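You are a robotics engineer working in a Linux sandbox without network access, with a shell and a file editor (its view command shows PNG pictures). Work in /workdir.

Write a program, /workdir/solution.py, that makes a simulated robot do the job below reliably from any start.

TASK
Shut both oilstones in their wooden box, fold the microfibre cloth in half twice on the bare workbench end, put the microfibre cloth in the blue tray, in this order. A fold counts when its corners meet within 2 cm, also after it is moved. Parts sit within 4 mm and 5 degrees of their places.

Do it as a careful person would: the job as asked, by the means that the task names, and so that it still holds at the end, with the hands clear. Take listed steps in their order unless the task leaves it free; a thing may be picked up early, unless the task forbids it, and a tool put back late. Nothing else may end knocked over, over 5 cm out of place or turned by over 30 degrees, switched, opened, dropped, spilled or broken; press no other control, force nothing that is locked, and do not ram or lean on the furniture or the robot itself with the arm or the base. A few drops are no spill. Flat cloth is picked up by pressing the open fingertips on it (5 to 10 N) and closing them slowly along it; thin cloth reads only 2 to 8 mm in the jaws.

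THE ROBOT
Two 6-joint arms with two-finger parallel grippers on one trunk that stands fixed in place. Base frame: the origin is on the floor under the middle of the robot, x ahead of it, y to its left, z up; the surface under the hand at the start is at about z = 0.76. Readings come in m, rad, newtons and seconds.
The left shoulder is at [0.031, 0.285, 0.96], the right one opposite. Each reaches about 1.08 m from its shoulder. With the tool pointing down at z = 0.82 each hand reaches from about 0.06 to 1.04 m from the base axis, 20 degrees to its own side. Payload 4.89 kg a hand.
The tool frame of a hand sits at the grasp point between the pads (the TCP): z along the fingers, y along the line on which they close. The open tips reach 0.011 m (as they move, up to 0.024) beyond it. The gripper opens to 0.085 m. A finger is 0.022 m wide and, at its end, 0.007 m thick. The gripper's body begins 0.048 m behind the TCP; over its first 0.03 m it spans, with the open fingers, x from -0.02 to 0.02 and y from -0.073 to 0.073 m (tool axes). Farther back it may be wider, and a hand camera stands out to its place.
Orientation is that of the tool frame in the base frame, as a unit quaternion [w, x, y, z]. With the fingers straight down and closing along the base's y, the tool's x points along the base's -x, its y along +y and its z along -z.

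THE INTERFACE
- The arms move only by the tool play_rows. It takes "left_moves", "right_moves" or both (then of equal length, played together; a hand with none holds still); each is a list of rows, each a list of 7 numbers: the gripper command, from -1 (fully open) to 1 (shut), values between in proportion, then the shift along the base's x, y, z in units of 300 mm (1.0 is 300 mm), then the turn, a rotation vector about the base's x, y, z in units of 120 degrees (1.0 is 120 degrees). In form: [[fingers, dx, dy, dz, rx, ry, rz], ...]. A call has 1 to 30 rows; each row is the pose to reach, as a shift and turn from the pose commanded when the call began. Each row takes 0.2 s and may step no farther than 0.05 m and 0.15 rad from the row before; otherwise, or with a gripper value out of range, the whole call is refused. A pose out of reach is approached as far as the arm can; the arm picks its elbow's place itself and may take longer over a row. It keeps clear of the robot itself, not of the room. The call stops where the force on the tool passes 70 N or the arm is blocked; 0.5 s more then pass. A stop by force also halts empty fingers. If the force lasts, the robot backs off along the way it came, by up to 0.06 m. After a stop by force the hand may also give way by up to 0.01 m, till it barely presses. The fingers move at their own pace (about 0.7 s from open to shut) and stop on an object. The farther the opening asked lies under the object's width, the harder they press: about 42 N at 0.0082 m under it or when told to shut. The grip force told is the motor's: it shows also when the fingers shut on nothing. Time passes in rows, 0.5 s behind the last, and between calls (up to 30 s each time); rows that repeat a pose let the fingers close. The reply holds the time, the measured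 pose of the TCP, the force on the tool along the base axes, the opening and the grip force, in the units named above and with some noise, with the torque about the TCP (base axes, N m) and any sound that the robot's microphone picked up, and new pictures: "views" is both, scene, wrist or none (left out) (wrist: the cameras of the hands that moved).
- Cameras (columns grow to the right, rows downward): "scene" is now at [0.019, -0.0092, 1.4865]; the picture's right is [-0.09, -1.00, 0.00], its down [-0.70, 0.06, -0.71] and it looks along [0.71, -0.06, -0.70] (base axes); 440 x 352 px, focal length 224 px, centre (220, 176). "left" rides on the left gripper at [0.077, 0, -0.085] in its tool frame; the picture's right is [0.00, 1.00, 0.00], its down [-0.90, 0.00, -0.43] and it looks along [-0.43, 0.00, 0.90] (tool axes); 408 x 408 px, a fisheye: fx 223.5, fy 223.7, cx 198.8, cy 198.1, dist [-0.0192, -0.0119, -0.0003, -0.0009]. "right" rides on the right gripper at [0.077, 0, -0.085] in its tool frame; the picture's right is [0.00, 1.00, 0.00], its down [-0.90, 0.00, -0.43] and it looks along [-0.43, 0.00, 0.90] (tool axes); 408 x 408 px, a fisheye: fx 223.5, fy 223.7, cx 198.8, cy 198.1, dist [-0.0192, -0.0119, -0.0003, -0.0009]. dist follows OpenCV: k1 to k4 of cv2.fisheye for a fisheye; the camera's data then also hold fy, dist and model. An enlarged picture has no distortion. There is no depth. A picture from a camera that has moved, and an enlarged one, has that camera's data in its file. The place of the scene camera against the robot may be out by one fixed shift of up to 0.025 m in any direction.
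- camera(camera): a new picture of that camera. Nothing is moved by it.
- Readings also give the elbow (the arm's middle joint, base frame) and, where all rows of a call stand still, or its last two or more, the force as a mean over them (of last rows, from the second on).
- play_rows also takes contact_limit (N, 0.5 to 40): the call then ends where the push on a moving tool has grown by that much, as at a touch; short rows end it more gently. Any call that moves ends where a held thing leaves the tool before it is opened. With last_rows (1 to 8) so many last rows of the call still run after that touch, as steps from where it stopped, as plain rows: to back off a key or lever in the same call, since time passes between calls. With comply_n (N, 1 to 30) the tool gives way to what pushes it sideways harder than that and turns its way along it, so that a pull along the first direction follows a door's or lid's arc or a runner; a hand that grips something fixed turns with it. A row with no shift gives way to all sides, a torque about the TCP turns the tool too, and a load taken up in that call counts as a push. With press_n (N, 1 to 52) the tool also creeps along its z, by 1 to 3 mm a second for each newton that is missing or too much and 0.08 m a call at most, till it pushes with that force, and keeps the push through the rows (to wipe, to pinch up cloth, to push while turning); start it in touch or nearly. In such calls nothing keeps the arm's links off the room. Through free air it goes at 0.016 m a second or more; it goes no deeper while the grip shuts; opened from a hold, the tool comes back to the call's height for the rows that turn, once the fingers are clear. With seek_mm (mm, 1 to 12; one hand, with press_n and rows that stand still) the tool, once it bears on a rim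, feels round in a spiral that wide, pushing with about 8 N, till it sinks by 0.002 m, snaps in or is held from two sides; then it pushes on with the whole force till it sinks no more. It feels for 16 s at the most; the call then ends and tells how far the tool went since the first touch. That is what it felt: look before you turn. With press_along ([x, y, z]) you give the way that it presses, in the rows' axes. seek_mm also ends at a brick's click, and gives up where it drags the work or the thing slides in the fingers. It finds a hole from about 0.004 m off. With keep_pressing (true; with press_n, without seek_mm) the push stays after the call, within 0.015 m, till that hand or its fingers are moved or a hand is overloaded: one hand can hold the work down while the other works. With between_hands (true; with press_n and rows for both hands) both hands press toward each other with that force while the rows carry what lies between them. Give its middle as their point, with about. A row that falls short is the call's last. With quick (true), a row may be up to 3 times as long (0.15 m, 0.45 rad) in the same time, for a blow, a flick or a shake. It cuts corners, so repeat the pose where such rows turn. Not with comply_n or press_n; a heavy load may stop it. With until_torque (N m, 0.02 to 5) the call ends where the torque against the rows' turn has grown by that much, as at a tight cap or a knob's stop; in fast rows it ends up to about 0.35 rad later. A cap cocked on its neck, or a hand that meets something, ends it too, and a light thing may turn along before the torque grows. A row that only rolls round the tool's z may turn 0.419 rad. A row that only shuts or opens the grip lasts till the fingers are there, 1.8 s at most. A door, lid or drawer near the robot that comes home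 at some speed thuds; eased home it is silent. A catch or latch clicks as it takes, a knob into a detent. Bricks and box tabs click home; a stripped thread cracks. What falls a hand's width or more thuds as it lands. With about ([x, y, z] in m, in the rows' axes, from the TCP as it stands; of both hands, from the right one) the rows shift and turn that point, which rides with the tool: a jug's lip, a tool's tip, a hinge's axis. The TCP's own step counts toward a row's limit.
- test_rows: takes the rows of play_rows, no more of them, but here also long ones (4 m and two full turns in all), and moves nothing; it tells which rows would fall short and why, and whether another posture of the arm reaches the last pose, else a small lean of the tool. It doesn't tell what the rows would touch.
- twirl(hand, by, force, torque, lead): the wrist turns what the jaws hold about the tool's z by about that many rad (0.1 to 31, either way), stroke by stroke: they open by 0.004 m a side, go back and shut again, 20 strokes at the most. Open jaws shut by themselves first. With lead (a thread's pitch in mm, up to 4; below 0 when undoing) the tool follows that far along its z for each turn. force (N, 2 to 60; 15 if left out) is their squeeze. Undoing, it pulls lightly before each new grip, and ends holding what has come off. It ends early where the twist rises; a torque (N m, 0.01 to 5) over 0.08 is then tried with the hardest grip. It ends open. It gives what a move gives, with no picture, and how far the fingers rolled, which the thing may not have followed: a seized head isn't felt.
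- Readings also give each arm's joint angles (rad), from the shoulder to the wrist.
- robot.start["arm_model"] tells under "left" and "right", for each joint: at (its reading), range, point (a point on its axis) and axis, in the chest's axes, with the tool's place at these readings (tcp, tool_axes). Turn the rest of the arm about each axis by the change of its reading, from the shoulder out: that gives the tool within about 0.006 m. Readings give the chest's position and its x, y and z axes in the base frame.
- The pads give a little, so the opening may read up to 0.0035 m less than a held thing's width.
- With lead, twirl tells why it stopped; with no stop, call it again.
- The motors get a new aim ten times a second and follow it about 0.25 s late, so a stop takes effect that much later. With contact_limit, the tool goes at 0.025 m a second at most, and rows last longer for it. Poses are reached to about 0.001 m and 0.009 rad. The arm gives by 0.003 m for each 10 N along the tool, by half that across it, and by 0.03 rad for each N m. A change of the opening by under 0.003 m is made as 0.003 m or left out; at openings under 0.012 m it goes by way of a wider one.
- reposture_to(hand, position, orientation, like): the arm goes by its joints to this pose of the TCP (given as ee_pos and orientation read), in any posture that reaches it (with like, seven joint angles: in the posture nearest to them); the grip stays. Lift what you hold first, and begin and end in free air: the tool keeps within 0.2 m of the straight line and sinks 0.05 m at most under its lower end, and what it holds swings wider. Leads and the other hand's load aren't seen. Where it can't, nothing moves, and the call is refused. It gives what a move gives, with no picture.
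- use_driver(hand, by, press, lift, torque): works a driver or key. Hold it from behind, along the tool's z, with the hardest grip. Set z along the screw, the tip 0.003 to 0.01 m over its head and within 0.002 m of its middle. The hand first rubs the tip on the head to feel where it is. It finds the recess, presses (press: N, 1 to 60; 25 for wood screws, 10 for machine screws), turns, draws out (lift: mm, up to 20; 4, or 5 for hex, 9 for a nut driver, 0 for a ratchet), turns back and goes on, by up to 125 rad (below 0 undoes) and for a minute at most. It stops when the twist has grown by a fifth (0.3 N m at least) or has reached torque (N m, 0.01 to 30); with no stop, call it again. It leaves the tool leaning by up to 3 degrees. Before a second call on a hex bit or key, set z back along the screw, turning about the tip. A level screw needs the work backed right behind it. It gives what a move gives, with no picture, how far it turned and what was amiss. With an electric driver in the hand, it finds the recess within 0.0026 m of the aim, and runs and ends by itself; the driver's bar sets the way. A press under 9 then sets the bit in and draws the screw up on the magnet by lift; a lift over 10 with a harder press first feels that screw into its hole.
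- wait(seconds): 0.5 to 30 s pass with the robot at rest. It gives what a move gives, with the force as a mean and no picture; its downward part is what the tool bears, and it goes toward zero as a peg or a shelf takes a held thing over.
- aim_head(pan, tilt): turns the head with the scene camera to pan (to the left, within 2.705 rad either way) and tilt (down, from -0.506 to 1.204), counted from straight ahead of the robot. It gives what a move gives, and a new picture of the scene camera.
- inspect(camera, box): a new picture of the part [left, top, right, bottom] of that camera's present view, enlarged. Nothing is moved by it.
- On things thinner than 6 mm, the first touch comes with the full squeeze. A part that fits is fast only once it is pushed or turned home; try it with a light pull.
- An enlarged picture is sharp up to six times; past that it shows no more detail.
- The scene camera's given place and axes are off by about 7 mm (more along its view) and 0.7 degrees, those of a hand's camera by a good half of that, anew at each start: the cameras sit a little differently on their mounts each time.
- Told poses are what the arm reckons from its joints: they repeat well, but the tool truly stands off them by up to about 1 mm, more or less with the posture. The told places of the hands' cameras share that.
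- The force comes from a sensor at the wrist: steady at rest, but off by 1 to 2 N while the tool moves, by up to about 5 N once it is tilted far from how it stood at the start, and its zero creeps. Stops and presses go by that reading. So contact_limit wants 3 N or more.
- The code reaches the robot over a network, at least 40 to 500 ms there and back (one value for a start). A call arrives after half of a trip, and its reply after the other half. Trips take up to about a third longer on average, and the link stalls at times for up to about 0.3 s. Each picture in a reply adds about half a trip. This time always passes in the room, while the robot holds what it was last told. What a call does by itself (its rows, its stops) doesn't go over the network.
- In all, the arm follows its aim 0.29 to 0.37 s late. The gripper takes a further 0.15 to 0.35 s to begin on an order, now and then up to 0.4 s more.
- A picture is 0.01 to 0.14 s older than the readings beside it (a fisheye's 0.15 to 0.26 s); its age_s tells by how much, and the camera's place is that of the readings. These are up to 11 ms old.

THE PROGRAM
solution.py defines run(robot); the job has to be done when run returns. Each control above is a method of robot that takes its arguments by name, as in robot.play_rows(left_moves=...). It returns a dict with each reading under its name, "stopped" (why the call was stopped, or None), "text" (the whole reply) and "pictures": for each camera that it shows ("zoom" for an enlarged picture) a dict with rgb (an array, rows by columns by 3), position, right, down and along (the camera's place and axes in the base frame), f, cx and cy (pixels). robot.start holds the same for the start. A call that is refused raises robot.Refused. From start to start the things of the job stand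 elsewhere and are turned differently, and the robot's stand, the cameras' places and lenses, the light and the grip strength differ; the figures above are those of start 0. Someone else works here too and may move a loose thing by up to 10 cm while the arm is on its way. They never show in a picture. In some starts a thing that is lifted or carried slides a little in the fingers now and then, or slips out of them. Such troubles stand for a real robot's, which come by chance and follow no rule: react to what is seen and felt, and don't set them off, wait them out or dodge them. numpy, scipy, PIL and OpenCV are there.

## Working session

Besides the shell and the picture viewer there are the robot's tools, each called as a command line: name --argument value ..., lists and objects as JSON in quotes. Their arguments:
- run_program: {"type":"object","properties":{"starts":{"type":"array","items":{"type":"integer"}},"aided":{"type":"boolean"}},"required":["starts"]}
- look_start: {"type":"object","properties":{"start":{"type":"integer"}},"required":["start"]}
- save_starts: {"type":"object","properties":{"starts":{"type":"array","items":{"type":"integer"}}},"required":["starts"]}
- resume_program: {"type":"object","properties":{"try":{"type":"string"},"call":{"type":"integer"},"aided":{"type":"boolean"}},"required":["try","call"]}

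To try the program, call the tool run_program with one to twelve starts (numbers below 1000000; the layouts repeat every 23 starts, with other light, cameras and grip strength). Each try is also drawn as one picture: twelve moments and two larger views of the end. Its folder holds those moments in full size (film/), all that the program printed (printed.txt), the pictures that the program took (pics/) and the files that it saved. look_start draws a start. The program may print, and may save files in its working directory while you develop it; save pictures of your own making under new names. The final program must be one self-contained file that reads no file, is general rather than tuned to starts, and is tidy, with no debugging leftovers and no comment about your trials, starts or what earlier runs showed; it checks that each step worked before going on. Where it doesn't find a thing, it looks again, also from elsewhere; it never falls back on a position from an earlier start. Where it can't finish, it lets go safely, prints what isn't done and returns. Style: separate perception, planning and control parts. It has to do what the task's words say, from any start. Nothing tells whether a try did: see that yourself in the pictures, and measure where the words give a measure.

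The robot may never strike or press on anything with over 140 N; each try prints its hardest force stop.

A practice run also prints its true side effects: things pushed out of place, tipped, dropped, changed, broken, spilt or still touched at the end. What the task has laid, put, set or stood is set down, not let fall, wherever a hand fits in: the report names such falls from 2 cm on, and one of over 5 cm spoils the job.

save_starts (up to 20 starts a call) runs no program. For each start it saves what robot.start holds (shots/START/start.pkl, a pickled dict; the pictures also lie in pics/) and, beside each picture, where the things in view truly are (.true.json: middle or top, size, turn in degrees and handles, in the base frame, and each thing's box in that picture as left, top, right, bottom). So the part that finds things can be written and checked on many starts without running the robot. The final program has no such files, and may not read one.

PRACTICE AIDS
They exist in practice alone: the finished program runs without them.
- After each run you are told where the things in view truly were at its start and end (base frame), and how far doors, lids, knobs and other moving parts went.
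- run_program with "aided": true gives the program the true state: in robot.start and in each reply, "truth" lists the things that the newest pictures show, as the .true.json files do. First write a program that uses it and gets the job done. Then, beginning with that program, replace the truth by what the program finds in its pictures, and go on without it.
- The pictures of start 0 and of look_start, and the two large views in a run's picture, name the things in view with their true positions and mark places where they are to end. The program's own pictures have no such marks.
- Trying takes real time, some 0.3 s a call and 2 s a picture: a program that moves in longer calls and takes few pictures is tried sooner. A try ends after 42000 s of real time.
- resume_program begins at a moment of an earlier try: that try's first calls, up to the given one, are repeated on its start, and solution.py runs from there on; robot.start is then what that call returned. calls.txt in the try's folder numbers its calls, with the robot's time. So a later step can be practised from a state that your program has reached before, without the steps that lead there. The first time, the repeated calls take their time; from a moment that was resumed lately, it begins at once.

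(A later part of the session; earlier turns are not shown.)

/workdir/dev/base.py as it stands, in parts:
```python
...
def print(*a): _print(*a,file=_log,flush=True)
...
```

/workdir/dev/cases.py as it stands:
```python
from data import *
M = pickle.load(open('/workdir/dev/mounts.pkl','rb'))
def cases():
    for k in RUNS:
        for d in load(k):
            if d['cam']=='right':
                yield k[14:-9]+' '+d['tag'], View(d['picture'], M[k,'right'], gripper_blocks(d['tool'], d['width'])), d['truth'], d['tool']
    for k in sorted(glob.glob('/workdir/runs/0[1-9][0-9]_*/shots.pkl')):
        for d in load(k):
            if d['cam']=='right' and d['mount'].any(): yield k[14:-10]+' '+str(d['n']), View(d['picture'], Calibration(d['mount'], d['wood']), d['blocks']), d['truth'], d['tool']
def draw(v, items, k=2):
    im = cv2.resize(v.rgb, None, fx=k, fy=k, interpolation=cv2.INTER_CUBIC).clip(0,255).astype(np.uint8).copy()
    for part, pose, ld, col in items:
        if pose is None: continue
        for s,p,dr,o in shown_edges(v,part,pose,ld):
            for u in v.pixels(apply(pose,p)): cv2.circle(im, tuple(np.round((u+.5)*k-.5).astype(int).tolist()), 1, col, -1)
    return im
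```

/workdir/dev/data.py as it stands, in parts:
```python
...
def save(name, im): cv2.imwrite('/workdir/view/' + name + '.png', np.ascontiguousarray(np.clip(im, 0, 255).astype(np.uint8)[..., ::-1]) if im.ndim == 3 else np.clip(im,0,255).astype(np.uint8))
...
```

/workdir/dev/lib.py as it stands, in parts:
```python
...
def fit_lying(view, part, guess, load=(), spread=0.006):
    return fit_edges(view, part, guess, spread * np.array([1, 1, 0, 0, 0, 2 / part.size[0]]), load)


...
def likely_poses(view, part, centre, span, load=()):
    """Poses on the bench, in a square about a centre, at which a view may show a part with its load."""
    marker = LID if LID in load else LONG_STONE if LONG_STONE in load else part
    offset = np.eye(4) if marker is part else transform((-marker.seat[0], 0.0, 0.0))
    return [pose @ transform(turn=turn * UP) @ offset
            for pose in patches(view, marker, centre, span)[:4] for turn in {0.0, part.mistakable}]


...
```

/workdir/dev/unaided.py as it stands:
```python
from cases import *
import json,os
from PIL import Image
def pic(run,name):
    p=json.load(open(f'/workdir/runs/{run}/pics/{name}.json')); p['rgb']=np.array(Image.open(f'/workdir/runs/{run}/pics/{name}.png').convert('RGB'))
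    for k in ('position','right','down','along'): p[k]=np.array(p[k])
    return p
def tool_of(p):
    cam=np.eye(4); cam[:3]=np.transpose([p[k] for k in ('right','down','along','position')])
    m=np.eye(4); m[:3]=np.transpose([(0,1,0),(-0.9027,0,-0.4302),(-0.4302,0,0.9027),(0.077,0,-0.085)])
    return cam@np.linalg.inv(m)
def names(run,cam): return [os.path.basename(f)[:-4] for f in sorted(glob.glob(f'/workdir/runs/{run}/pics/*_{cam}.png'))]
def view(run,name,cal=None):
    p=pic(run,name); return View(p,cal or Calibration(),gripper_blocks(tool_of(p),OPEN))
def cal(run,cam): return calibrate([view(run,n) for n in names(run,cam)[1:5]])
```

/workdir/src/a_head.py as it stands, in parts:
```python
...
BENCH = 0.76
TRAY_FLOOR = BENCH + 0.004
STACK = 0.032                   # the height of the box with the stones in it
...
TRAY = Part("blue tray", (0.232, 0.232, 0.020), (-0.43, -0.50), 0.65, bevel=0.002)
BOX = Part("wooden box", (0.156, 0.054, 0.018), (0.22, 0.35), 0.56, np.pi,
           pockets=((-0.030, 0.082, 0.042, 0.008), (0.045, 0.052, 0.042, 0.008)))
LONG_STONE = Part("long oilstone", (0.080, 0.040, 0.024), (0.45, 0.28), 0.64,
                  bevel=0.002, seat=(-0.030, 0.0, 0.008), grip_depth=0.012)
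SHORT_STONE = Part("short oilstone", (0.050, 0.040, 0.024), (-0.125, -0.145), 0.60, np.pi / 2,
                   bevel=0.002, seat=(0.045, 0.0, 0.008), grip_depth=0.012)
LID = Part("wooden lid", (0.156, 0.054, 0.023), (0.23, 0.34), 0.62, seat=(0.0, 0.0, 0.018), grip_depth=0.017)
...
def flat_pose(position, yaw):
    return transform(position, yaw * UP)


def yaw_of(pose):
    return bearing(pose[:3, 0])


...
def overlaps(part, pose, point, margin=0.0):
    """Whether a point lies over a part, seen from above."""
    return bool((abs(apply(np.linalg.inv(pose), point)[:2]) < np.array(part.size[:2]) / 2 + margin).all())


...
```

```bash
cd /workdir && cat solution.py | sed -n 1000,1364p
```

```text
        fits = [(*fit_lying(view, part, start, load), 0.0) for start in starts]
        if expected:
            fits.append((*fit_lying(view, part, last, load, 0.002), 0.1))
        if leaning:
            fits += [(*fit_leaning(view, part, start), -0.1) for start in (last, *starts)]
        pose, share, credit = max(fits, key=lambda fit: fit[1] + fit[2])
        if share + 1.5 * credit < part.evidence:
            return False
        if part is TRAY:
            pose = flat_pose(pose[:3, 3], nearest_angle(yaw_of(pose), yaw_of(last), np.pi / 2))
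        self.poses[part] = pose
        return True

    def locate(self, part, height=0.20, leaning=False):
        """Go and find a part, from several sides if need be. Gives the view that shows it."""
        arm, point = self.rig.arms["right"], self.poses[part][:3, 3]
        yaw = nearest_angle(yaw_of(self.poses[part]), arm.outward(point), np.pi) if part is BOX else 0.0
        for pose, span in search_views(arm, point, yaw, height):
            view = self.rig.look_from("right", pose)
            if self.spot(view, part, span, leaning):
                return view
        raise Trouble(f"the {part.name} is not to be seen")

    def outline(self, hand, *shapes):
        """Go and find the cloth in one of some shapes, with the other hand's camera if need be: (shape, corners)."""
        found = self.search_cloth(hand, shapes)
        if not found:
            other, = set(HANDS) - {hand}
            self.rig.park(hand)
            found = self.search_cloth(other, shapes)
            self.rig.park(other)
        if not found:
            raise Trouble("the cloth is not to be seen lying flat or neatly folded")
        self.poses[CLOTH] = pose_of(found[1])
        return found

    def search_cloth(self, hand, shapes):
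        last, height = self.poses[CLOTH], 0.20 + max(shapes[0].size) / 2
        for pose, span in search_views(self.rig.arms[hand], last[:3, 3], 0.0, height):
            found = find_cloth(self.rig.look_from(hand, pose), shapes, last, span)
            if found:
                return found
        return None


class Packing:
    """The right hand puts the stones in the box and the lid on it."""
    hand = "right"

    def __init__(self, rig, bench):
        self.rig, self.bench, self.arm = rig, bench, rig.arms[self.hand]
        self.homes = {}     # where each part lay at first, in the frame of the tray

    def pack(self, part):
        trouble = None
        for attempt in range(6):
            try:
                self.bring(part, attempt)
                if self.is_seated(part):
                    return
            except Trouble as latest:
                trouble = latest
        raise trouble or Trouble(f"the {part.name} does not stay in its place")

    def bring(self, part, attempt):
        seat, hold = self.take(part, attempt)
        try:
            self.put_in(part, seat, hold)
        except Trouble:
            if self.holds(part):
                self.put_back(part, hold)
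            raise
        finally:
            self.bench.poses[part] = self.rig.tool(self.hand) @ np.linalg.inv(hold)
            self.rig.withdraw([self.hand], part.size[1] + 0.014)

    def holds(self, part):
        return abs(self.rig.width(self.hand) - part.size[1]) < 0.005

    def carry(self, part, *poses, step=0.025):
        stopped = self.rig.move(self.hand, *poses, step=step, settle=1)
        if stopped or not self.holds(part):
            raise Trouble(f"the {part.name} was lost or held up on its way")

    def over(self, pose, hold):
        """The tool's pose that holds a part level over a pose, just clear of all else on the bench."""
        level = flat_pose((*pose[:2, 3], max(CARRY_HEIGHT, pose[2, 3] + 0.02)), yaw_of(pose))
        return self.arm.within(level @ hold)

    def lift(self, part, hold):
        tool = self.rig.aims[self.hand]
        rise = max(CARRY_HEIGHT - (tool @ np.linalg.inv(hold))[2, 3], 0.0)
        self.carry(part, self.arm.within(shifted(tool, rise * UP)), step=0.012)

    def approach(self, part, leaning):
        """Find a part, and stand over it with open fingers: (its pose, its seat, the hold)."""
        rig, bench = self.rig, self.bench
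        for _ in range(4):
            view = bench.locate(TRAY, 0.28)
            in_tray = overlaps(TRAY, bench.poses[TRAY], bench.poses[part][:3, 3])
            if not (in_tray and bench.spot(view, part, 0.3, leaning)):
                bench.locate(part, 0.22, leaning)
            source, seat, hold = plan_hold(self.arm, part, bench.poses[part], seat_in(bench.poses[BOX], part))
            rig.travel({self.hand: self.arm.within(shifted(source @ hold, 0.045 * UP))}, OPEN)
            found = bench.spot(rig.look(self.hand), part, 0.24, leaning, expected=True)
            if found and np.linalg.norm((bench.poses[part] - source)[:3, 3]) < 0.012:
                return turned_like(bench.poses[part], source), seat, hold
        raise Trouble(f"the {part.name} does not stay in one place")

    def take(self, part, attempt):
        """Grip a part where it lies: (its seat, the hold)."""
        rig = self.rig
        source, seat, hold = self.approach(part, attempt > 0)
        self.homes.setdefault(part, np.linalg.inv(self.bench.poses[TRAY]) @ source)
        grip, opening = self.arm.within(source @ hold, spare=0.002), part.size[1] + (0.02, 0.01)[attempt % 2]
        rig.move(self.hand, shifted(grip, 0.025 * UP), opening=opening, settle=1)
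        rig.feel(self.hand, grip, 6)
        if rig.tool(self.hand)[2, 3] - grip[2, 3] < 0.006:
            rig.set_jaws([self.hand], 0.0)
            if self.holds(part):
                return seat, np.linalg.inv(source) @ rig.tool(self.hand)
        rig.withdraw([self.hand], opening)
        raise Trouble(f"the fingers did not get hold of the {part.name}")

    def take_aim(self, part, seat, hold):
        """Hold a part beside the box and measure both in one picture: (seat, hold)."""
        rig, bench = self.rig, self.bench
        misses = 0
        for _ in range(8):
            box = turned_like(bench.poses[BOX], seat)
            near = -np.sign(box[:3, 1] @ direction(self.arm.outward(box[:3, 3])))
            along, aside = ((0.03, 0.075), (0.03, -0.075), (0.09, 0.04), (-0.06, -0.04))[misses % 4]
            self.carry(part, self.over(box @ transform((along, near * aside, 0.0)), hold))
            view, tool = rig.look(self.hand), rig.tool(self.hand)
            held, share = fit_held(view, part, tool @ np.linalg.inv(hold))
            if share < 0.3:
                raise Trouble(f"the {part.name} does not sit right in the fingers")
            hold = np.linalg.inv(held) @ tool
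            if not bench.spot(view.behind(part_block(part, held)), BOX, 0.3, expected=True):
                misses += 1
            elif np.linalg.norm((turned_like(bench.poses[BOX], box) - box)[:2, [0, 3]] * (0.1, 1.0)) < 0.015:
                return turned_like(seat_in(bench.poses[BOX], part), seat), hold
            else:
                misses = 0
        raise Trouble("the box is not where it was")

    def put_in(self, part, seat, hold):
        """Bring a part over its seat and lower it; if it does not go in, aim anew and feel farther around."""
        for rings in (1, 2, 3):
            self.lift(part, hold)
            seat, hold = self.take_aim(part, seat, hold)
            start = self.arm.within(shifted(seat @ hold, DROP * UP), about=seat[:3, 3] + 0.012 * UP, spare=0.002)
            tips = apply(seat @ hold, fingertip(part.size[1]) * UP)
            if tilt_of(start @ np.linalg.inv(hold)) > 0.07 or tips[2] < BENCH + BOX.size[2] - 0.002:
                raise Trouble(f"the {part.name} cannot go in the way it is held")
            self.carry(part, self.over(seat, hold), start, step=0.015)
            if self.lower(part, start, plan_nudges(self.arm, seat, rings)):
                return
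        raise Trouble(f"the {part.name} does not go home")

    def lower(self, part, start, nudges):
        """Feel a part down into its seat, trying each nudge aside where it meets the rim. True if it is home."""
        def gap_left(above, force):
            self.rig.feel(self.hand, shifted(above, -(DROP + 0.010) * UP), force)
            if not self.holds(part):
                raise Trouble(f"the {part.name} slipped out of the fingers")
            return self.rig.tool(self.hand)[2, 3] - start[2, 3] + DROP

        for nudge in nudges:
            above = shifted(start, nudge)
            if nudge.any():
                self.carry(part, above, step=0.006)
            if gap_left(above, 5) < 0.0075:
                return abs(gap_left(above, 12)) < 0.004
        return False

    def put_back(self, part, hold):
        home = turned_like(self.bench.poses[TRAY] @ self.homes[part], self.rig.tool(self.hand) @ np.linalg.inv(hold))
        self.lift(part, hold)
        self.carry(part, self.over(home, hold))
        self.rig.feel(self.hand, self.arm.within(shifted(home @ hold, -0.015 * UP), spare=0.002), 5)

    def is_seated(self, part):
        """Look whether a part sits in its place."""
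        bench = self.bench
        box, load = bench.poses[BOX], (LID,) if part is LID else (*bench.load, part)
        yaw = nearest_angle(yaw_of(box), self.arm.outward(box[:3, 3]), np.pi)
        for turn in (0.6, -0.6):
            view = self.rig.look_from(self.hand, viewpoint(self.arm, box[:3, 3], 0.20, yaw + turn))
            box, share = fit_lying(view, BOX, box, load)
            pose, own = fit_lying(view, part, seat_in(box, part), spread=0.003)
            off = np.linalg.inv(seat_in(box, part)) @ pose
            if min(share, own) > 0.45 and np.linalg.norm(off[:3, 3]) < 0.004 and abs(yaw_of(off)) < np.radians(5):
                bench.poses[BOX], bench.load = box, load
                return True
        return False


class Folding:
    """Both hands fold the cloth, and the right one tows it into the tray."""

    def __init__(self, rig, bench):
        self.rig, self.bench = rig, bench
        self.front = None       # how near to the robot the bench is known to reach
        self.missed = []        # the places at which a close look did not show a corner of the cloth

    def fold_twice(self):
        """Fold the cloth in half, looking before and after each fold, till it lies folded twice."""
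        rig, bench = self.rig, self.bench
        rig.park("right")
        bench.calibrate("left")
        shape, corners = bench.outline("left", CLOTH)
        self.front = min(corners[:, 0].min(), corners_of(TRAY, bench.poses[TRAY])[:, 0].min())
        for _ in range(8):
            fold, shapes = FOLDS[shape], [shape]
            if self.take_edge(fold, corners):
                shapes.append(fold.result)
                corners = corners - GATHERED * direction(yaw_of(pose_of(corners)) + fold.way)
                try:
                    self.lay_over(fold, self.draw_back(corners) if shape is CLOTH else corners)
                except Trouble:
                    rig.stand_down()
            rig.park("right")
            shape, corners = bench.outline("left", *shapes)
            if shape is QUARTERED:
                rig.park("left")
                return
        raise Trouble("the cloth does not stay in the fingers")

    def put_away(self):
        """Tow the folded cloth, looking before and after, till it lies in the tray."""
        bench = self.bench
        bench.locate(BOX)
        for _ in range(5):
            bench.locate(TRAY, 0.28)
            _, corners = bench.outline("right", QUARTERED)
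            if overlaps(TRAY, bench.poses[TRAY], corners.mean(0), -QUARTERED.size[0] / 2):
                return
            self.tow(corners)
        raise Trouble("the cloth does not come to lie in the tray")

    def sight(self, hand, corners, index, within, evidence=0.25):
        """Where a hand's camera shows a corner of the cloth, if that is near where it should be; else None.

        A corner that was missed before, and has since been seen from above in the same place, is taken to be there."""
        corner, expected = cloth_corner(self.rig.look(hand), corners, index, evidence), corners[index]
        if corner is not None and np.linalg.norm(corner - expected) < within:
            return corner
        if any(np.linalg.norm(place - expected) < 0.01 for place in self.missed):
            return expected
        self.missed.append(expected)
        return None

    def pinch(self, poses, corners, opening, bite=THINNEST):
        """Set open fingers down astride an edge of the cloth and pinch it up. True if all hands hold it.

        Each hand first makes sure, by the corner nearest to its camera, that the cloth is still there."""
        rig, hands = self.rig, list(poses)
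        rig.move_together({hand: [shifted(poses[hand], (corners[0, 2] - BENCH + 0.013) * UP)] for hand in hands},
                          opening, settle=1)
        for hand in hands:
            rig.feel(hand, shifted(poses[hand], -0.007 * UP), 3.5)
        if all(self.sight(hand, corners, landmark(poses[hand], corners), 0.02, 0.12) is not None for hand in hands):
            rig.pinch(hands)
            if min(map(rig.width, hands)) > bite:
                return True
        rig.withdraw(hands, opening)
        return False

    def carry(self, paths):
        """Carry the cloth along paths, by hand. True if all hands got there with it."""
        stopped = self.rig.play({hand: [(self.rig.arms[hand].within(pose, spare=0.002), 0.0) for pose in path]
                                 for hand, path in paths.items()})
        return not stopped and min(map(self.rig.width, paths)) > THINNEST

    def take_edge(self, fold, corners):
        """Look closely at the edge that is to go over, and pinch it up. True if that worked."""
        yaw = yaw_of(pose_of(corners))
        above = {grip.hand: fold_pose(fold, grip, yaw, corners[grip.corner], 0.012, 0.07) for grip in fold.grips}
        self.rig.travel(above, OPEN)
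        poses = {}
        for grip in fold.grips:
            mark = landmark(above[grip.hand], corners)
            seen = self.sight(grip.hand, corners, mark, 0.015)
            if seen is None:
                return False
            edge = ((seen + corners[mark]) / 2 - corners[grip.corner]) @ direction(yaw + fold.way)
            poses[grip.hand] = fold_pose(fold, grip, yaw, corners[grip.corner], edge + 0.014, 0.0)
        return self.pinch(poses, corners, 0.04, fold.bite)

    def draw_back(self, corners):
        """Draw the open cloth toward the robot, clear of what stands behind it. Gives its corners."""
        aims = self.rig.aims
        pull = -np.clip(0.13 + corners[:, 0].min() - self.front, 0.0, 0.18) * pose_of(corners)[:3, 0]
        shifts = (0.0 * UP, 0.01 * UP, pull + 0.015 * UP)
        if not self.carry({hand: route([shifted(aims[hand], shift) for shift in shifts], 0.015) for hand in HANDS}):
            raise Trouble("the cloth was lost or held up on its way")
        return corners + pull

    def lay_over(self, fold, corners):
        """Carry the pinched edge over to the opposite one, aiming anew on the way, and let go."""
        rig, yaw = self.rig, yaw_of(pose_of(corners))
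        starts, aside = dict(rig.aims), fold.aside * direction(yaw + fold.way + np.pi / 2)
        targets = {grip: corners[grip.target] for grip in fold.grips}

        def paths(part):
            ends = {grip.hand: fold_pose(fold, grip, yaw, at + aside, -fold.short, fold.release)
                    for grip, at in targets.items()}
            return {hand: arch(starts[hand], end)[part] for hand, end in ends.items()}

        if self.carry(paths(slice(14))):
            for grip in fold.grips:
                seen = self.sight(grip.hand, corners, grip.target, 0.03)
                targets[grip] = targets[grip] if seen is None else seen
            if self.carry(paths(slice(14, None))):
                self.stroke_out([grip.hand for grip in fold.grips], direction(yaw + fold.way))
                self.bench.poses[CLOTH] = shifted(pose_of(corners), CLOTH.size[0] / 4 * direction(yaw + fold.way))
                return
        raise Trouble("the cloth was lost or held up on its way")

    def stroke_out(self, hands, way):
        """Let go of a fold, and pass the fingers low over its edge, which the pinch may have left standing."""
        rig, strokes = self.rig, (0.008 * UP, 0.008 * UP + 0.045 * way, 0.08 * UP + 0.055 * way)
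        rig.set_jaws(hands, 0.04)
        rig.move_together({hand: [shifted(rig.aims[hand], stroke) for stroke in strokes] for hand in hands}, step=0.014)

    def tow(self, corners):
        """Pinch the folded cloth by the edge that faces the tray, and draw it along the bench and over the rim."""
        rig, bench, arm = self.rig, self.bench, self.rig.arms["right"]
        cloth, tray = pose_of(corners), bench.poses[TRAY]
        heading = nearest_angle(yaw_of(cloth), bearing((tray - cloth)[:3, 3]), np.pi / 2)
        edge = np.argsort(corners @ direction(heading))[2:]
        point = corners[edge].mean(0) - 0.018 * direction(heading)
        yaw = nearest_angle(heading + np.pi / 2, arm.outward(point), np.pi)
        grip = arm.within(scoop_pose(point, yaw, heading), spare=0.002)
        middles, headings = plan_tow(cloth[:3, 3], heading, tray, bench.poses[BOX], self.front)
        rig.travel({"right": arm.within(shifted(grip, 0.07 * UP))}, OPEN)
        if self.pinch({"right": grip}, corners, 0.056):
            self.carry({"right": tow_poses(rig.aims["right"], middles, headings)})
            rig.withdraw(["right"], 0.05, 0.08)
            yaw = yaw_of(cloth) + tool_coordinates(rig.aims["right"])[3] - yaw
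            bench.poses[CLOTH] = flat_pose(rig.aims["right"][:3, 3] - 0.052 * direction(headings[-1]), yaw)


def run(robot):
    """Do the job step by step; where a step cannot be done, let go and tell what is left."""
    rig = Rig(robot)
    bench = Workbench(rig)
    packing, folding = Packing(rig, bench), Folding(rig, bench)
    steps = [("find the things", bench.survey),
             ("put the long oilstone in the box", partial(packing.pack, LONG_STONE)),
             ("put the short oilstone in the box", partial(packing.pack, SHORT_STONE)),
             ("shut the box", partial(packing.pack, LID)),
             ("fold the cloth twice", folding.fold_twice),
             ("put the cloth in the tray", folding.put_away)]
    try:
        while steps:
            steps[0][1]()
            del steps[0]
    except (Trouble, robot.Refused) as trouble:
        print(f"Stopped: {trouble}.")
    finally:
        print(f"Not done: {'; '.join(name for name, _ in steps)}." if steps else "All done.")
        with suppress(Trouble):
            rig.stand_down()
```

```bash
cd /workdir && ls runs/059_start23040 runs/059_start23040/pics | head -80; sed -n 85,110p runs/059_start23040/calls.txt | cut -c1-220; cat dev/packsheet.py; cat dev/gaps.py
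```

```text
runs/059_start23040:
calls.txt
film
film.png
pics
printed.txt
solution.py

runs/059_start23040/pics:
000_left.json
000_left.png
000_right.json
000_right.png
000_scene.json
000_scene.png
001_scene.json
001_scene.png
005_right.json
005_right.png
008_right.json
008_right.png
011_right.json
011_right.png
013_right.json
013_right.png
016_right.json
016_right.png
019_right.json
019_right.png
022_right.json
022_right.png
025_right.json
025_right.png
027_right.json
027_right.png
040_right.json
040_right.png
042_right.json
042_right.png
045_right.json
045_right.png
052_right.json
052_right.png
060_right.json
060_right.png
069_right.json
069_right.png
072_right.json
072_right.png
074_right.json
074_right.png
082_right.json
082_right.png
091_right.json
091_right.png
094_right.json
094_right.png
096_right.json
096_right.png
099_right.json
099_right.png
101_right.json
101_right.png
103_right.json
103_right.png
106_right.json
106_right.png
113_right.json
113_right.png
121_right.json
121_right.png
125_left.json
125_left.png
127_left.json
127_left.png
129_left.json
129_left.png
132_left.json
132_left.png
134_left.json
85 174.1 s play_rows
86 175.9 s play_rows
87 179.1 s play_rows
88 179.3 s camera
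89 182.5 s play_rows
90 184.6 s play_rows
91 186.2 s play_rows
92 188.0 s play_rows
93 189.4 s play_rows
94 191.9 s play_rows
95 192.1 s camera
96 197.5 s play_rows
97 200.9 s play_rows
98 201.1 s camera
99 204.6 s play_rows
100 204.8 s camera
101 208.3 s play_rows
102 208.6 s camera
103 212.1 s play_rows
104 212.3 s camera
105 219.0 s play_rows
106 219.2 s camera
107 223.8 s play_rows
108 224.0 s camera
109 224.3 s camera
110 226.5 s play_rows
import sys,glob,os
from PIL import Image,ImageDraw
W,S=9,190; rows=[]
for run in sys.argv[2:]:
    fs=[f for f in sorted(glob.glob(f'/workdir/runs/{run}/pics/*.png')) if '/000_' not in f and 'scene' not in f]
    fs=fs[6:[i for i,f in enumerate(fs) if 'left' in f][0]]
    rows+=[[(run[-5:],f) for f in fs[i:i+W]] for i in range(0,len(fs),W)]
im=Image.new('RGB',(W*S,len(rows)*S))
for j,row in enumerate(rows):
    for i,(s,f) in enumerate(row):
        p=Image.open(f).convert('RGB').crop((40,0,368,328)).resize((S,S)); ImageDraw.Draw(p).text((3,3),s+' '+os.path.basename(f)[:3],fill=(255,255,0)); im.paste(p,(i*S,j*S))
im.save(sys.argv[1])
import numpy as np, sys, ast
from scipy.spatial.distance import pdist
for line in sys.stdin:
    if not line.strip(): continue
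    s,k=line.split(' ',1); K=np.array(ast.literal_eval(k))*1000
    d=lambda i,j: np.linalg.norm((K[i]-K[j])[:2])
    print(s,'fold1 %.0f %.0f  fold2 %.0f %.0f  any pair from above %.1f  height %.0f  3D %.1f'%(d(0,3),d(1,2),d(0,1),d(3,2),pdist(K[:,:2]).max(),np.ptp(K[:,2]),pdist(K).max()))
```

```bash
cd /workdir && python - <<'E'
from PIL import Image, ImageDraw
fs=['091','094','096','099','101','103','106','113','121']
im=Image.new('RGB',(3*408,3*408))
for i,f in enumerate(fs):
    p=Image.open(f'runs/059_start23040/pics/{f}_right.png').convert('RGB'); ImageDraw.Draw(p).text((3,3),f,fill=(255,255,0)); im.paste(p,((i%3)*408,(i//3)*408))
im.save('view/a.png')
E
```

```text
(no output)
```

View /workdir/view/a.png

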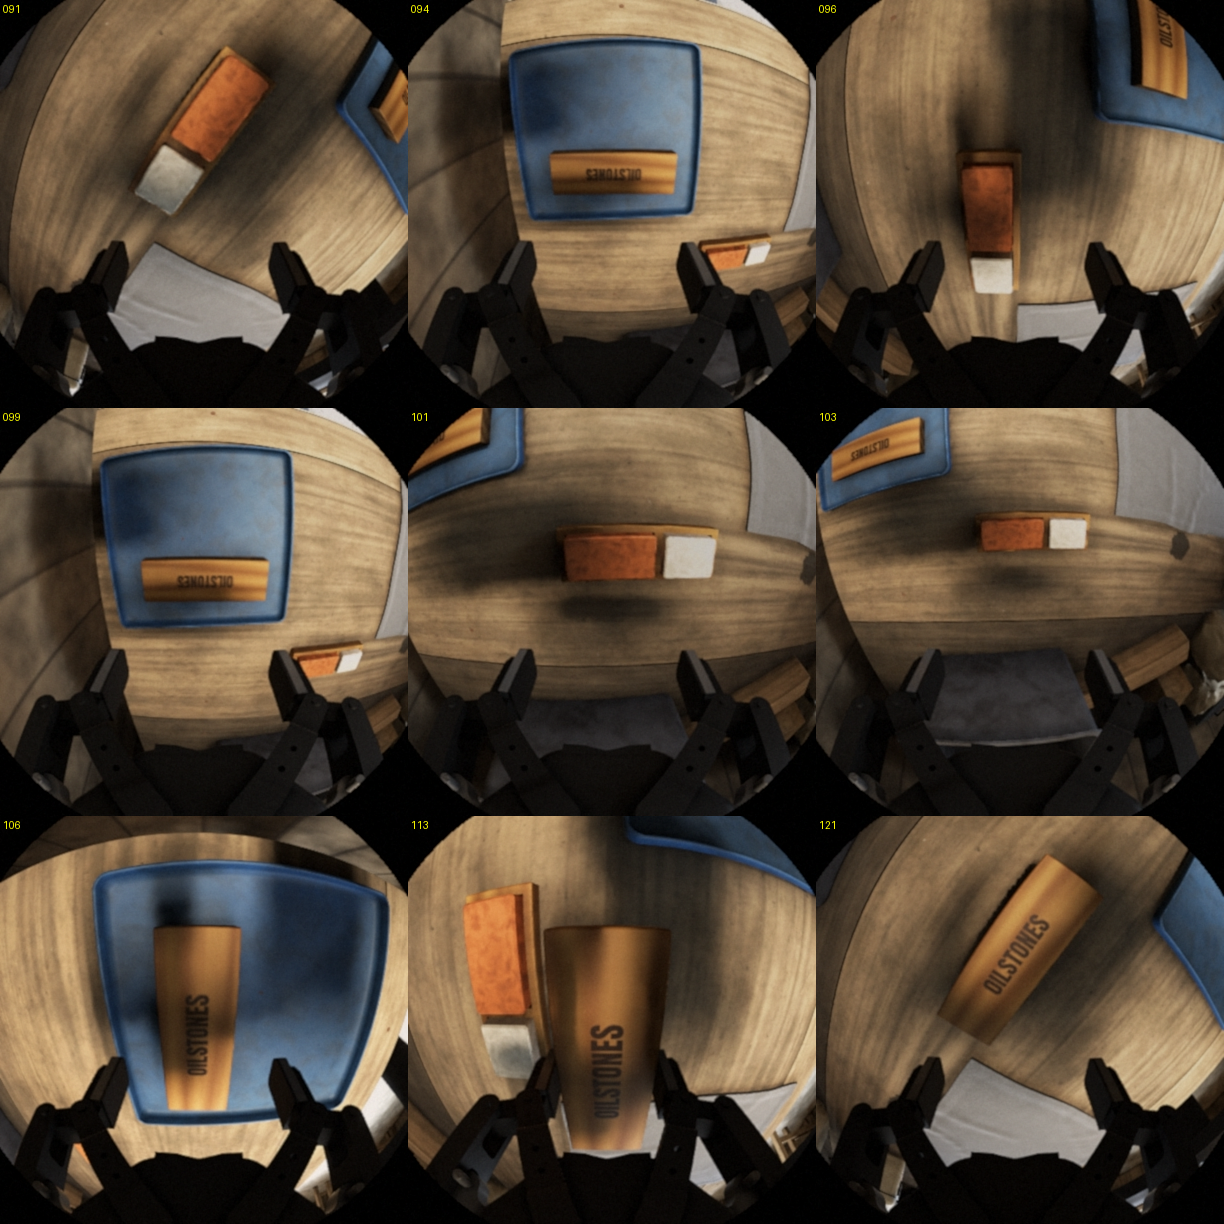

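```bash
cd /workdir && cat dev/t_find.py | head -60; cat dev/data.py | head -80; cat runs/059_start23040/printed.txt; cat runs/059_start23040/pics/094_right.json
```

```text
from cases import *
import time, sys
np.set_printoptions(suppress=True, linewidth=200)
C = [c for c in cases() if not any(w in c[0] for w in ('held','hover'))]
C = [c for k,c in enumerate(C) if not ('start0' in c[0] or '015_start16' in c[0]) or k%3==0]
if len(sys.argv)>1: lib.Q[:]=eval(sys.argv[1])
ALL=((BOX,()), (BOX,(LONG_STONE,)), (BOX,(LONG_STONE,SHORT_STONE)), (LONG_STONE,()), (SHORT_STONE,()), (LID,()), (TRAY,()))
for part, want in ALL:
  good=[]; bad=[]
  for name, v, T, tool in C:
      if part.name not in T or BOX.name not in T: continue
      t = true_pose(T, part); box = true_pose(T, BOX)
      P = [p for p in (LONG_STONE, SHORT_STONE, LID) if p.name in T]
      held = [p for p in P if true_pose(T,p)[2,3] > .785]
      ld = tuple(p for p in P if p not in held and np.linalg.norm((true_pose(T,p)-seat_in(box,p))[:3,3])<.004)
      if part in held or part in ld or (part is BOX and ld != want): continue
      seated = ld
      if part is not BOX: ld = ()
      v = v.behind(*[part_block(p, true_pose(T,p)) for p in held])
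      tray = true_pose(T, TRAY) if TRAY.name in T else None
      def floor(p):
          if part not in (TRAY,BOX):
              if overlaps(BOX,box,p): return BENCH+(.032 if seated and part is LID else .018)
              if tray is not None and overlaps(TRAY, tray, p): return TRAY_FLOOR
          return BENCH
      vis = v.sees(apply(t, np.array([[a,b,1] for a in np.linspace(-.5,.5,5) for b in (-.5,.5)])*part.size)).mean() >= (.5 if held and part is BOX else .9)
      if not vis or np.linalg.norm((v.eye-t[:3,3])[:2]) > .17: continue
      F=[fit_lying(v,part,flat_pose((*g[:2,3],floor(g[:3,3])),yaw_of(g)),ld) for g in guesses(v,part,t[:3,3],.35,ld)+([t] if held else []) if not ld or g[:3,0]@t[:3,0]>0]
      g=[0]; b=[0]; eg=None
      for p, sh in F:
        e = np.linalg.norm((p-t)[:2,3]); a = abs(nearest_angle(yaw_of(p)-yaw_of(t),0,{BOX:2*np.pi,TRAY:np.pi/2}.get(part,np.pi)))
        if e<.005 and a<.06: g.append(sh); eg=e
        else: b.append(sh); bad.append((sh, e*1000, a*57))
      if max(g)>0: good.append((max(g), eg*1000, max(g)-max(b)))
      if max(g)<=max(b)+.02: print('  miss', part.name, name, [(round(float(f[1]),2), r(np.linalg.norm((f[0]-t)[:2,3]))) for f in F])
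  print(part.name, len(want), len(good), np.percentile(good,[0,5,50,100],axis=0).T.round(2).tolist()); print('   bad', np.round(sorted([b for b in bad if b[2]<170],key=lambda b:-b[0])[:5],2).tolist())
import pickle, glob, sys, numpy as np, cv2
sys.path.insert(0, '/workdir/dev')
def build():
    src = ''.join(open(f).read() for f in sorted(glob.glob('/workdir/src/*.py')))
    open('/workdir/dev/lib.py', 'w').write(src)
build()
import lib
lib.log = lambda *a: None
lib.r = lambda *a: 0
from lib import *
RUNS = sorted(glob.glob('/workdir/runs/01[23]_*/data.pkl'))
def load(k): return pickle.load(open(k, 'rb'))
def save(name, im): cv2.imwrite('/workdir/view/' + name + '.png', np.ascontiguousarray(np.clip(im, 0, 255).astype(np.uint8)[..., ::-1]) if im.ndim == 3 else np.clip(im,0,255).astype(np.uint8))
def grid(ims, cols):
    ims = [np.dstack([i] * 3) if i.ndim == 2 else i for i in ims]
    h = max(i.shape[0] for i in ims); w = max(i.shape[1] for i in ims)
    out = np.zeros((h * -(-len(ims) // cols), w * cols, 3), np.float32)
    for k, i in enumerate(ims): out[k // cols * h:k // cols * h + i.shape[0], k % cols * w:k % cols * w + i.shape[1]] = i
    return out
def r(x, k=1000): return np.round(np.asarray(x) * k, 1).tolist()
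def true_pose(truth, part):
    t = truth[part.name]
    return flat_pose([t['centre'][0], t['centre'][1], t['centre'][2] - part.size[2] / 2], np.radians(t['yaw']))
All done.
{"position": [0.6706, -0.3169, 1.0393], "right": [-0.0001, 1.0, 0.0002], "down": [0.9025, 0.0001, 0.4308], "along": [0.4308, 0.0002, -0.9025], "f": 223.5, "cx": 198.8, "cy": 198.1, "fy": 223.7, "dist": [-0.0192, -0.0119, -0.0003, -0.0009], "model": "fisheye", "age_s": 0.208}
```

```bash
cd /workdir && cat dev/t_set.py | head -80; cat dev/cases.py | head -80; cat dev/final.py; cat dev/clothset.py | head -60
```

```text
from unaided import *
from multiprocessing import Pool
import sys
S=pickle.load(open('/workdir/dev/clothset.pkl','rb'))
for d in S:
    if 'touch' in d['kind']:
        i=landmark(tool_of(d['p']),d['K']); d['changed']=i!=d['idx']; d['idx']=i
SH={s.name:s for s in (CLOTH,HALVED,QUARTERED)}
def V(d): return View(d['p'],Calibration(*d['c']),gripper_blocks(tool_of(d['p']),d['w']))
def close(d):
    v=V(d); lib.EDGE_SCORES.clear(); c=cloth_corner(v,d['K'],d['idx'],0); s=min(lib.EDGE_SCORES)
    rng=np.random.default_rng(1); false=0
    for _ in range(6):
        K=d['K']+rng.uniform(.035,.1)*direction(rng.uniform(0,6.28))
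        x=cloth_corner(v,K,d['idx'],0.12); false+= x is not None and np.linalg.norm(x-K[d['idx']])<.02
    return s,np.linalg.norm(c-d['K'][d['idx']]),false
def wide(d):
    f=find_cloth(V(d),[SH[s] for s in d['shapes']],d['guess'],0.5); o=d['old']
    if f is None or o is None: return (f is None)!=(o is None) and ('lost' if f is None else 'gained '+f[0].name)
    if f[0].name!=o[0]: return 'shape '+f[0].name
    e=np.linalg.norm(f[1]-o[1],axis=1).max()
    return e>0.003 and f'moved {r(e)} misshape old {r(misshape(f[0],o[1]))} new {r(misshape(*f))} {f[0].name}'
if __name__=='__main__':
    C=[d for d in S if d['kind']!='wide']
    R=np.array(Pool(2).map(close,C))
    for kind in sorted({d['kind'] for d in C}):
        m=np.array([d['kind']==kind for d in C])
        print(f'{kind:28s}',m.sum(),'strength',np.round(np.percentile(R[m,0],[0,2,10,50]),2),'off',r(np.percentile(R[m,1],[50,90,98,100])),'false',int(R[m,2].sum()),'of',6*m.sum())
    for d,x in zip(C,R):
        if x[0]<(0.3 if 'above' in d['kind'] else 0.18) or x[1]>.012: print('  ',d['run'],d['n'],d['kind'],round(x[0],2),r(x[1]))
    if len(sys.argv)>1:
        W=[d for d in S if d['kind']=='wide']
        for d,x in zip(W,Pool(2).map(wide,W)):
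            if x: print(d['run'],d['n'],x)
from data import *
M = pickle.load(open('/workdir/dev/mounts.pkl','rb'))
def cases():
    for k in RUNS:
        for d in load(k):
            if d['cam']=='right':
                yield k[14:-9]+' '+d['tag'], View(d['picture'], M[k,'right'], gripper_blocks(d['tool'], d['width'])), d['truth'], d['tool']
    for k in sorted(glob.glob('/workdir/runs/0[1-9][0-9]_*/shots.pkl')):
        for d in load(k):
            if d['cam']=='right' and d['mount'].any(): yield k[14:-10]+' '+str(d['n']), View(d['picture'], Calibration(d['mount'], d['wood']), d['blocks']), d['truth'], d['tool']
def draw(v, items, k=2):
    im = cv2.resize(v.rgb, None, fx=k, fy=k, interpolation=cv2.INTER_CUBIC).clip(0,255).astype(np.uint8).copy()
    for part, pose, ld, col in items:
        if pose is None: continue
        for s,p,dr,o in shown_edges(v,part,pose,ld):
            for u in v.pixels(apply(pose,p)): cv2.circle(im, tuple(np.round((u+.5)*k-.5).astype(int).tolist()), 1, col, -1)
    return im
# builds the clean solution.py from src
import glob, re
src = ''.join(open(f).read() for f in sorted(glob.glob('/workdir/src/*.py')))
src = '\n'.join(l for l in src.split('\n') if not l.strip().startswith('log(') and 'EDGE_SCORES' not in l)
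src = re.sub(r'\n{4,}', '\n\n\n', src).rstrip() + '\n'
open('/workdir/solution.py', 'w').write(src)
# collects the cloth-stage views of all full runs, with reference corners, into clothset.pkl
from unaided import *
from multiprocessing import Pool
def views_of(run):
    """(name, cam, picture, calibration) from the left calibration on"""
    fs=[os.path.basename(f)[:-4] for f in sorted(glob.glob(f'/workdir/runs/{run}/pics/*.png')) if 'scene' not in f and '/000_' not in f]
    left=[n for n in fs if 'left' in n]
    if len(left)<6: return []
    cals={c:cal(run,c) for c in HANDS}
    if None in cals.values(): return []
    return [(n,n[4:],pic(run,n),cals[n[4:]]) for n in fs[fs.index(left[4]):]]
def one(run):
    out=[]; last=flat_pose((0.68,0.2,BENCH),0); shape=CLOTH; K=None; since=0
    for n,cam,p,c in views_of(run):
        tool=tool_of(p); z=tool[2,3]
        if z>0.93:
            v=View(p,c,gripper_blocks(tool,OPEN))
            if cam=='left':
                shapes=[CLOTH] if K is None else [shape]+([FOLDS[shape].result] if shape in FOLDS else [])
                guess=last
                if K is not None and shape in FOLDS: guess=flat_pose((*(tool[:2,3]-(0.04,0)),BENCH),yaw_of(last))
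            else:
                shapes=[QUARTERED]; guess=flat_pose((*(tool[:2,3]-(0.043,0)),BENCH),yaw_of(last))
                if abs(p['position'][2]-BENCH-0.283)>0.0015 or shape is not QUARTERED: continue
            f=find_cloth(v,shapes,guess,0.5)
            out.append(dict(run=run,n=n,kind='wide',p=p,c=c,w=OPEN,shapes=[s.name for s in shapes],guess=guess,old=None if f is None else (f[0].name,f[1])))
            if f: shape,K=f; last=pose_of(K); since=0
        elif K is not None:
            since+=1
            if shape is CLOTH and since<=4: idx=0 if cam=='left' else 1
            elif shape is HALVED and since<=2: idx=2
            elif shape is QUARTERED and z<0.82:
                yaw=tool_coordinates(tool)[3]; edge=np.argsort(np.linalg.norm((K-tool[:3,3])[:,:2],axis=1))[:2]; idx=min(edge,key=lambda e:K[e]@direction(yaw))
            else: continue
            w=OPEN if z>0.82 else 0.056 if shape is QUARTERED else 0.04
            out.append(dict(run=run,n=n,kind=('above ' if z>0.82 else 'touch ')+shape.name,p=p,c=c,w=w,K=K,idx=idx))
    return out
if __name__=='__main__':
    runs=[os.path.basename(d) for k in ('023','033','035','038','044') for d in sorted(glob.glob(f'/workdir/runs/{k}_start*'))]
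    S=sum(Pool(2).map(one,runs),[])
    for d in S: d['c']=(d['c'].mount,d['c'].wood)
    pickle.dump(S,open('/workdir/dev/clothset.pkl','wb'))
    from collections import Counter
    print(Counter(d['kind'] for d in S)); print([(d['run'],d['n']) for d in S if d['kind']=='wide' and d['old'] is None])
```

```bash
cd /workdir && cat dev/unaided.py; cat dev/last.sh dev/rep.sh dev/short.sh dev/sum.sh 2>/dev/null | head -40; cat dev/mkres3.py; nproc
```

```text
from cases import *
import json,os
from PIL import Image
def pic(run,name):
    p=json.load(open(f'/workdir/runs/{run}/pics/{name}.json')); p['rgb']=np.array(Image.open(f'/workdir/runs/{run}/pics/{name}.png').convert('RGB'))
    for k in ('position','right','down','along'): p[k]=np.array(p[k])
    return p
def tool_of(p):
    cam=np.eye(4); cam[:3]=np.transpose([p[k] for k in ('right','down','along','position')])
    m=np.eye(4); m[:3]=np.transpose([(0,1,0),(-0.9027,0,-0.4302),(-0.4302,0,0.9027),(0.077,0,-0.085)])
    return cam@np.linalg.inv(m)
def names(run,cam): return [os.path.basename(f)[:-4] for f in sorted(glob.glob(f'/workdir/runs/{run}/pics/*_{cam}.png'))]
def view(run,name,cal=None):
    p=pic(run,name); return View(p,cal or Calibration(),gripper_blocks(tool_of(p),OPEN))
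def cal(run,cam): return calibrate([view(run,n) for n in names(run,cam)[1:5]])
cd /workdir/runs; d=$(ls -d * | tail -1); date; echo $d; cat $d/log.txt; python3 ../dev/mont.py m ${1:-4} ${2:-0.8} $(ls $d/pics/*.png | grep -v '/000_' | grep -v scene)
#!/bin/bash
# brief report of a run's logs
for d in /workdir/runs/$1_start*; do echo "== $(basename $d) $(grep -h DONE $d/log.txt) $(grep -c '^\[' $d/log.txt) shots"; grep -E "$2" $d/log.txt | cut -c1-${3:-190}; done
sed "s/'size[^]]*], //g; s/, 'box'[^]]*]//g; s/'name': //g; s/'centre': //g; s/, 'foot_top_z'[^]]*]//g; s/'//g"
#!/bin/bash
# troubles and fold results of a run
for d in /workdir/runs/$1_start*; do echo "== $(basename $d) $(grep -h DONE $d/log.txt)"
grep -E "TROUBLE|EXCEPTION|STOP|TEXT|MISS| None" $d/log.txt | grep -v "TRUE None" | grep -v "ERR None" | cut -c1-${2:-150}
grep outline $d/log.txt | sed -E 's/outline (cloth )?//; s/\(\[\[.*sides., //; s/\(.scores., //; s/\(.TRUE., \[\[.*\]\], / /' ; done
# resume harness: cloth folded once, at the wide picture before the second fold. mkres3.py override run ...
import sys; sys.path.insert(0,'/workdir/dev')
from unaided import *
state={}
for run in sys.argv[2:]:
    pics=[f for f in sorted(os.listdir(f'/workdir/runs/{run}/pics')) if f.endswith('png') and not f.startswith('000')]
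    cams=[int(l.split()[0]) for l in open(f'/workdir/runs/{run}/calls.txt') if 'camera' in l]
    n=names(run,'left')[-5]; cs={h:cal(run,h) for h in HANDS}
    print(run,'call',cams[pics.index(n+'.png')])
    v=view(run,n,cs['left']); K=find_cloth(v,[HALVED],flat_pose((*(tool_of(v.picture)[:2,3]-(0.04,0)),BENCH),0),.5)[1]
    state[int(run.split('start')[1])]=({h:(c.mount.tolist(),np.array(c.wood).tolist()) for h,c in cs.items()},K.tolist())
src=''.join(open(f).read() for f in sorted(glob.glob('/workdir/src/*.py')))+open('/workdir/dev/devlog.py').read()
src+=f'STATE={state!r}\n'+'''
def stage(rig, tag, P, origin, zoom=False):
    rig.look('left')
    K=np.array(TRUTH[CLOTH.name]['own_corners']); loc=lambda p: ((p-origin)*(1,1,0))@P[:3,:3]+(p[...,2:]-BENCH)*UP
    q=loc(K); t=loc(apply(rig.tool('left'),fingertip(rig.width('left'))*UP))
    text=f"{tag:10s} y {r(q[:,1])} z {r(q[:,2])} gap {r([q[1,1]-q[0,1],q[2,1]-q[3,1]])} dx {r([q[1,0]-q[0,0],q[2,0]-q[3,0]])} tip {r(t)} w {r(rig.width('left'))} f {rig.reading['left_wrist_force']}"
    log(text); print(text)
'''+open(sys.argv[1]).read()+'''
def body(robot):
    rig=Rig(robot); cs,K=STATE[START]; K=np.array(K)
    for h,c in cs.items(): rig.calibrations[h]=Calibration(*map(np.array,c))
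    bench=Workbench(rig); bench.poses[CLOTH]=pose_of(K); f=Folding(rig,bench)
    trial(rig,bench,f,K)
def run(robot): dev_run(robot, body)
'''
open('/workdir/solution.py','w').write(src)
2
```

```bash
cd /workdir && cat > dev/t_lid.py <<'E'
from unaided import *
run='059_start23040'
c=cal(run,'right')
v=view(run,'091_right',c)
ld=(LONG_STONE,SHORT_STONE)
F=[fit_lying(v,BOX,g,ld) for g in likely_poses(v,BOX,v.eye,0.4,ld)]
box,sh=max(F,key=lambda f:f[1]); print('box',r(box[:3,3]),np.degrees(yaw_of(box)),sh)
for n in ('094','096','099','101','103'):
    v=view(run,n+'_right',c)
    if n=='094':
        F=[fit_lying(v,TRAY,g) for g in likely_poses(v,TRAY,v.eye,0.4)]
        tray,sh=max(F,key=lambda f:f[1]); print('tray',r(tray[:3,3]),sh)
    def floor(p):
        return BENCH+STACK if overlaps(BOX,box,p) else TRAY_FLOOR if overlaps(TRAY,tray,p) else BENCH
    centre,span={'094':(tray,0.3),'096':(box,.24),'099':(box,.3),'101':(box,.33),'103':(box,.6)}[n]
    S=[flat_pose((*g[:2,3],floor(g[:3,3])),yaw_of(g)) for g in (centre,*likely_poses(v,LID,centre[:3,3],span))]
    print(n,[(r(p[:3,3]),round(np.degrees(yaw_of(p))),round(float(s),2)) for p,s in (fit_lying(v,LID,g) for g in S)])
E
cd dev && python t_lid.py
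```

```text
box [897.4, -84.2, 760.0] 91.2172886561624 0.7057581512990504
tray [704.3, -317.0, 760.0] 0.8563385862715602
094 [([700.6, -316.7, 764.0], 2, 0.28), ([754.4, -308.6, 764.0], 91, 0.72), ([876.7, -121.1, 792.0], 92, 0.73), ([806.1, -358.7, 764.0], 1, 0.36), ([700.5, -257.8, 764.0], 0, 0.29)]
096 [([898.9, -90.8, 792.0], 92, 0.34), ([898.9, -90.8, 792.0], 92, 0.34), ([898.5, -57.9, 792.0], 91, 0.19), ([738.6, -274.6, 764.0], 91, 0.44), ([687.4, -259.3, 764.0], 1, 0.57)]
099 [([876.3, -85.5, 792.0], 91, 0.35), ([753.7, -263.9, 764.0], 89, 0.25), ([754.4, -308.8, 764.0], 91, 0.72), ([876.8, -121.5, 792.0], 92, 0.68), ([876.2, -84.8, 792.0], 91, 0.34)]
101 [([892.6, -77.2, 792.0], 91, 0.33), ([892.6, -77.1, 792.0], 91, 0.33), ([1075.0, 38.6, 760.0], 61, 0.06), ([1084.5, -248.5, 760.0], 161, 0.03), ([1069.4, -267.1, 760.0], 118, 0.06)]
103 [([892.1, -79.8, 792.0], 92, 0.38), ([892.1, -79.9, 792.0], 92, 0.38), ([751.5, -308.8, 764.0], 90, 0.69), ([751.0, -273.4, 764.0], 91, 0.45), ([700.1, -264.3, 764.0], 0, 0.62)]
```

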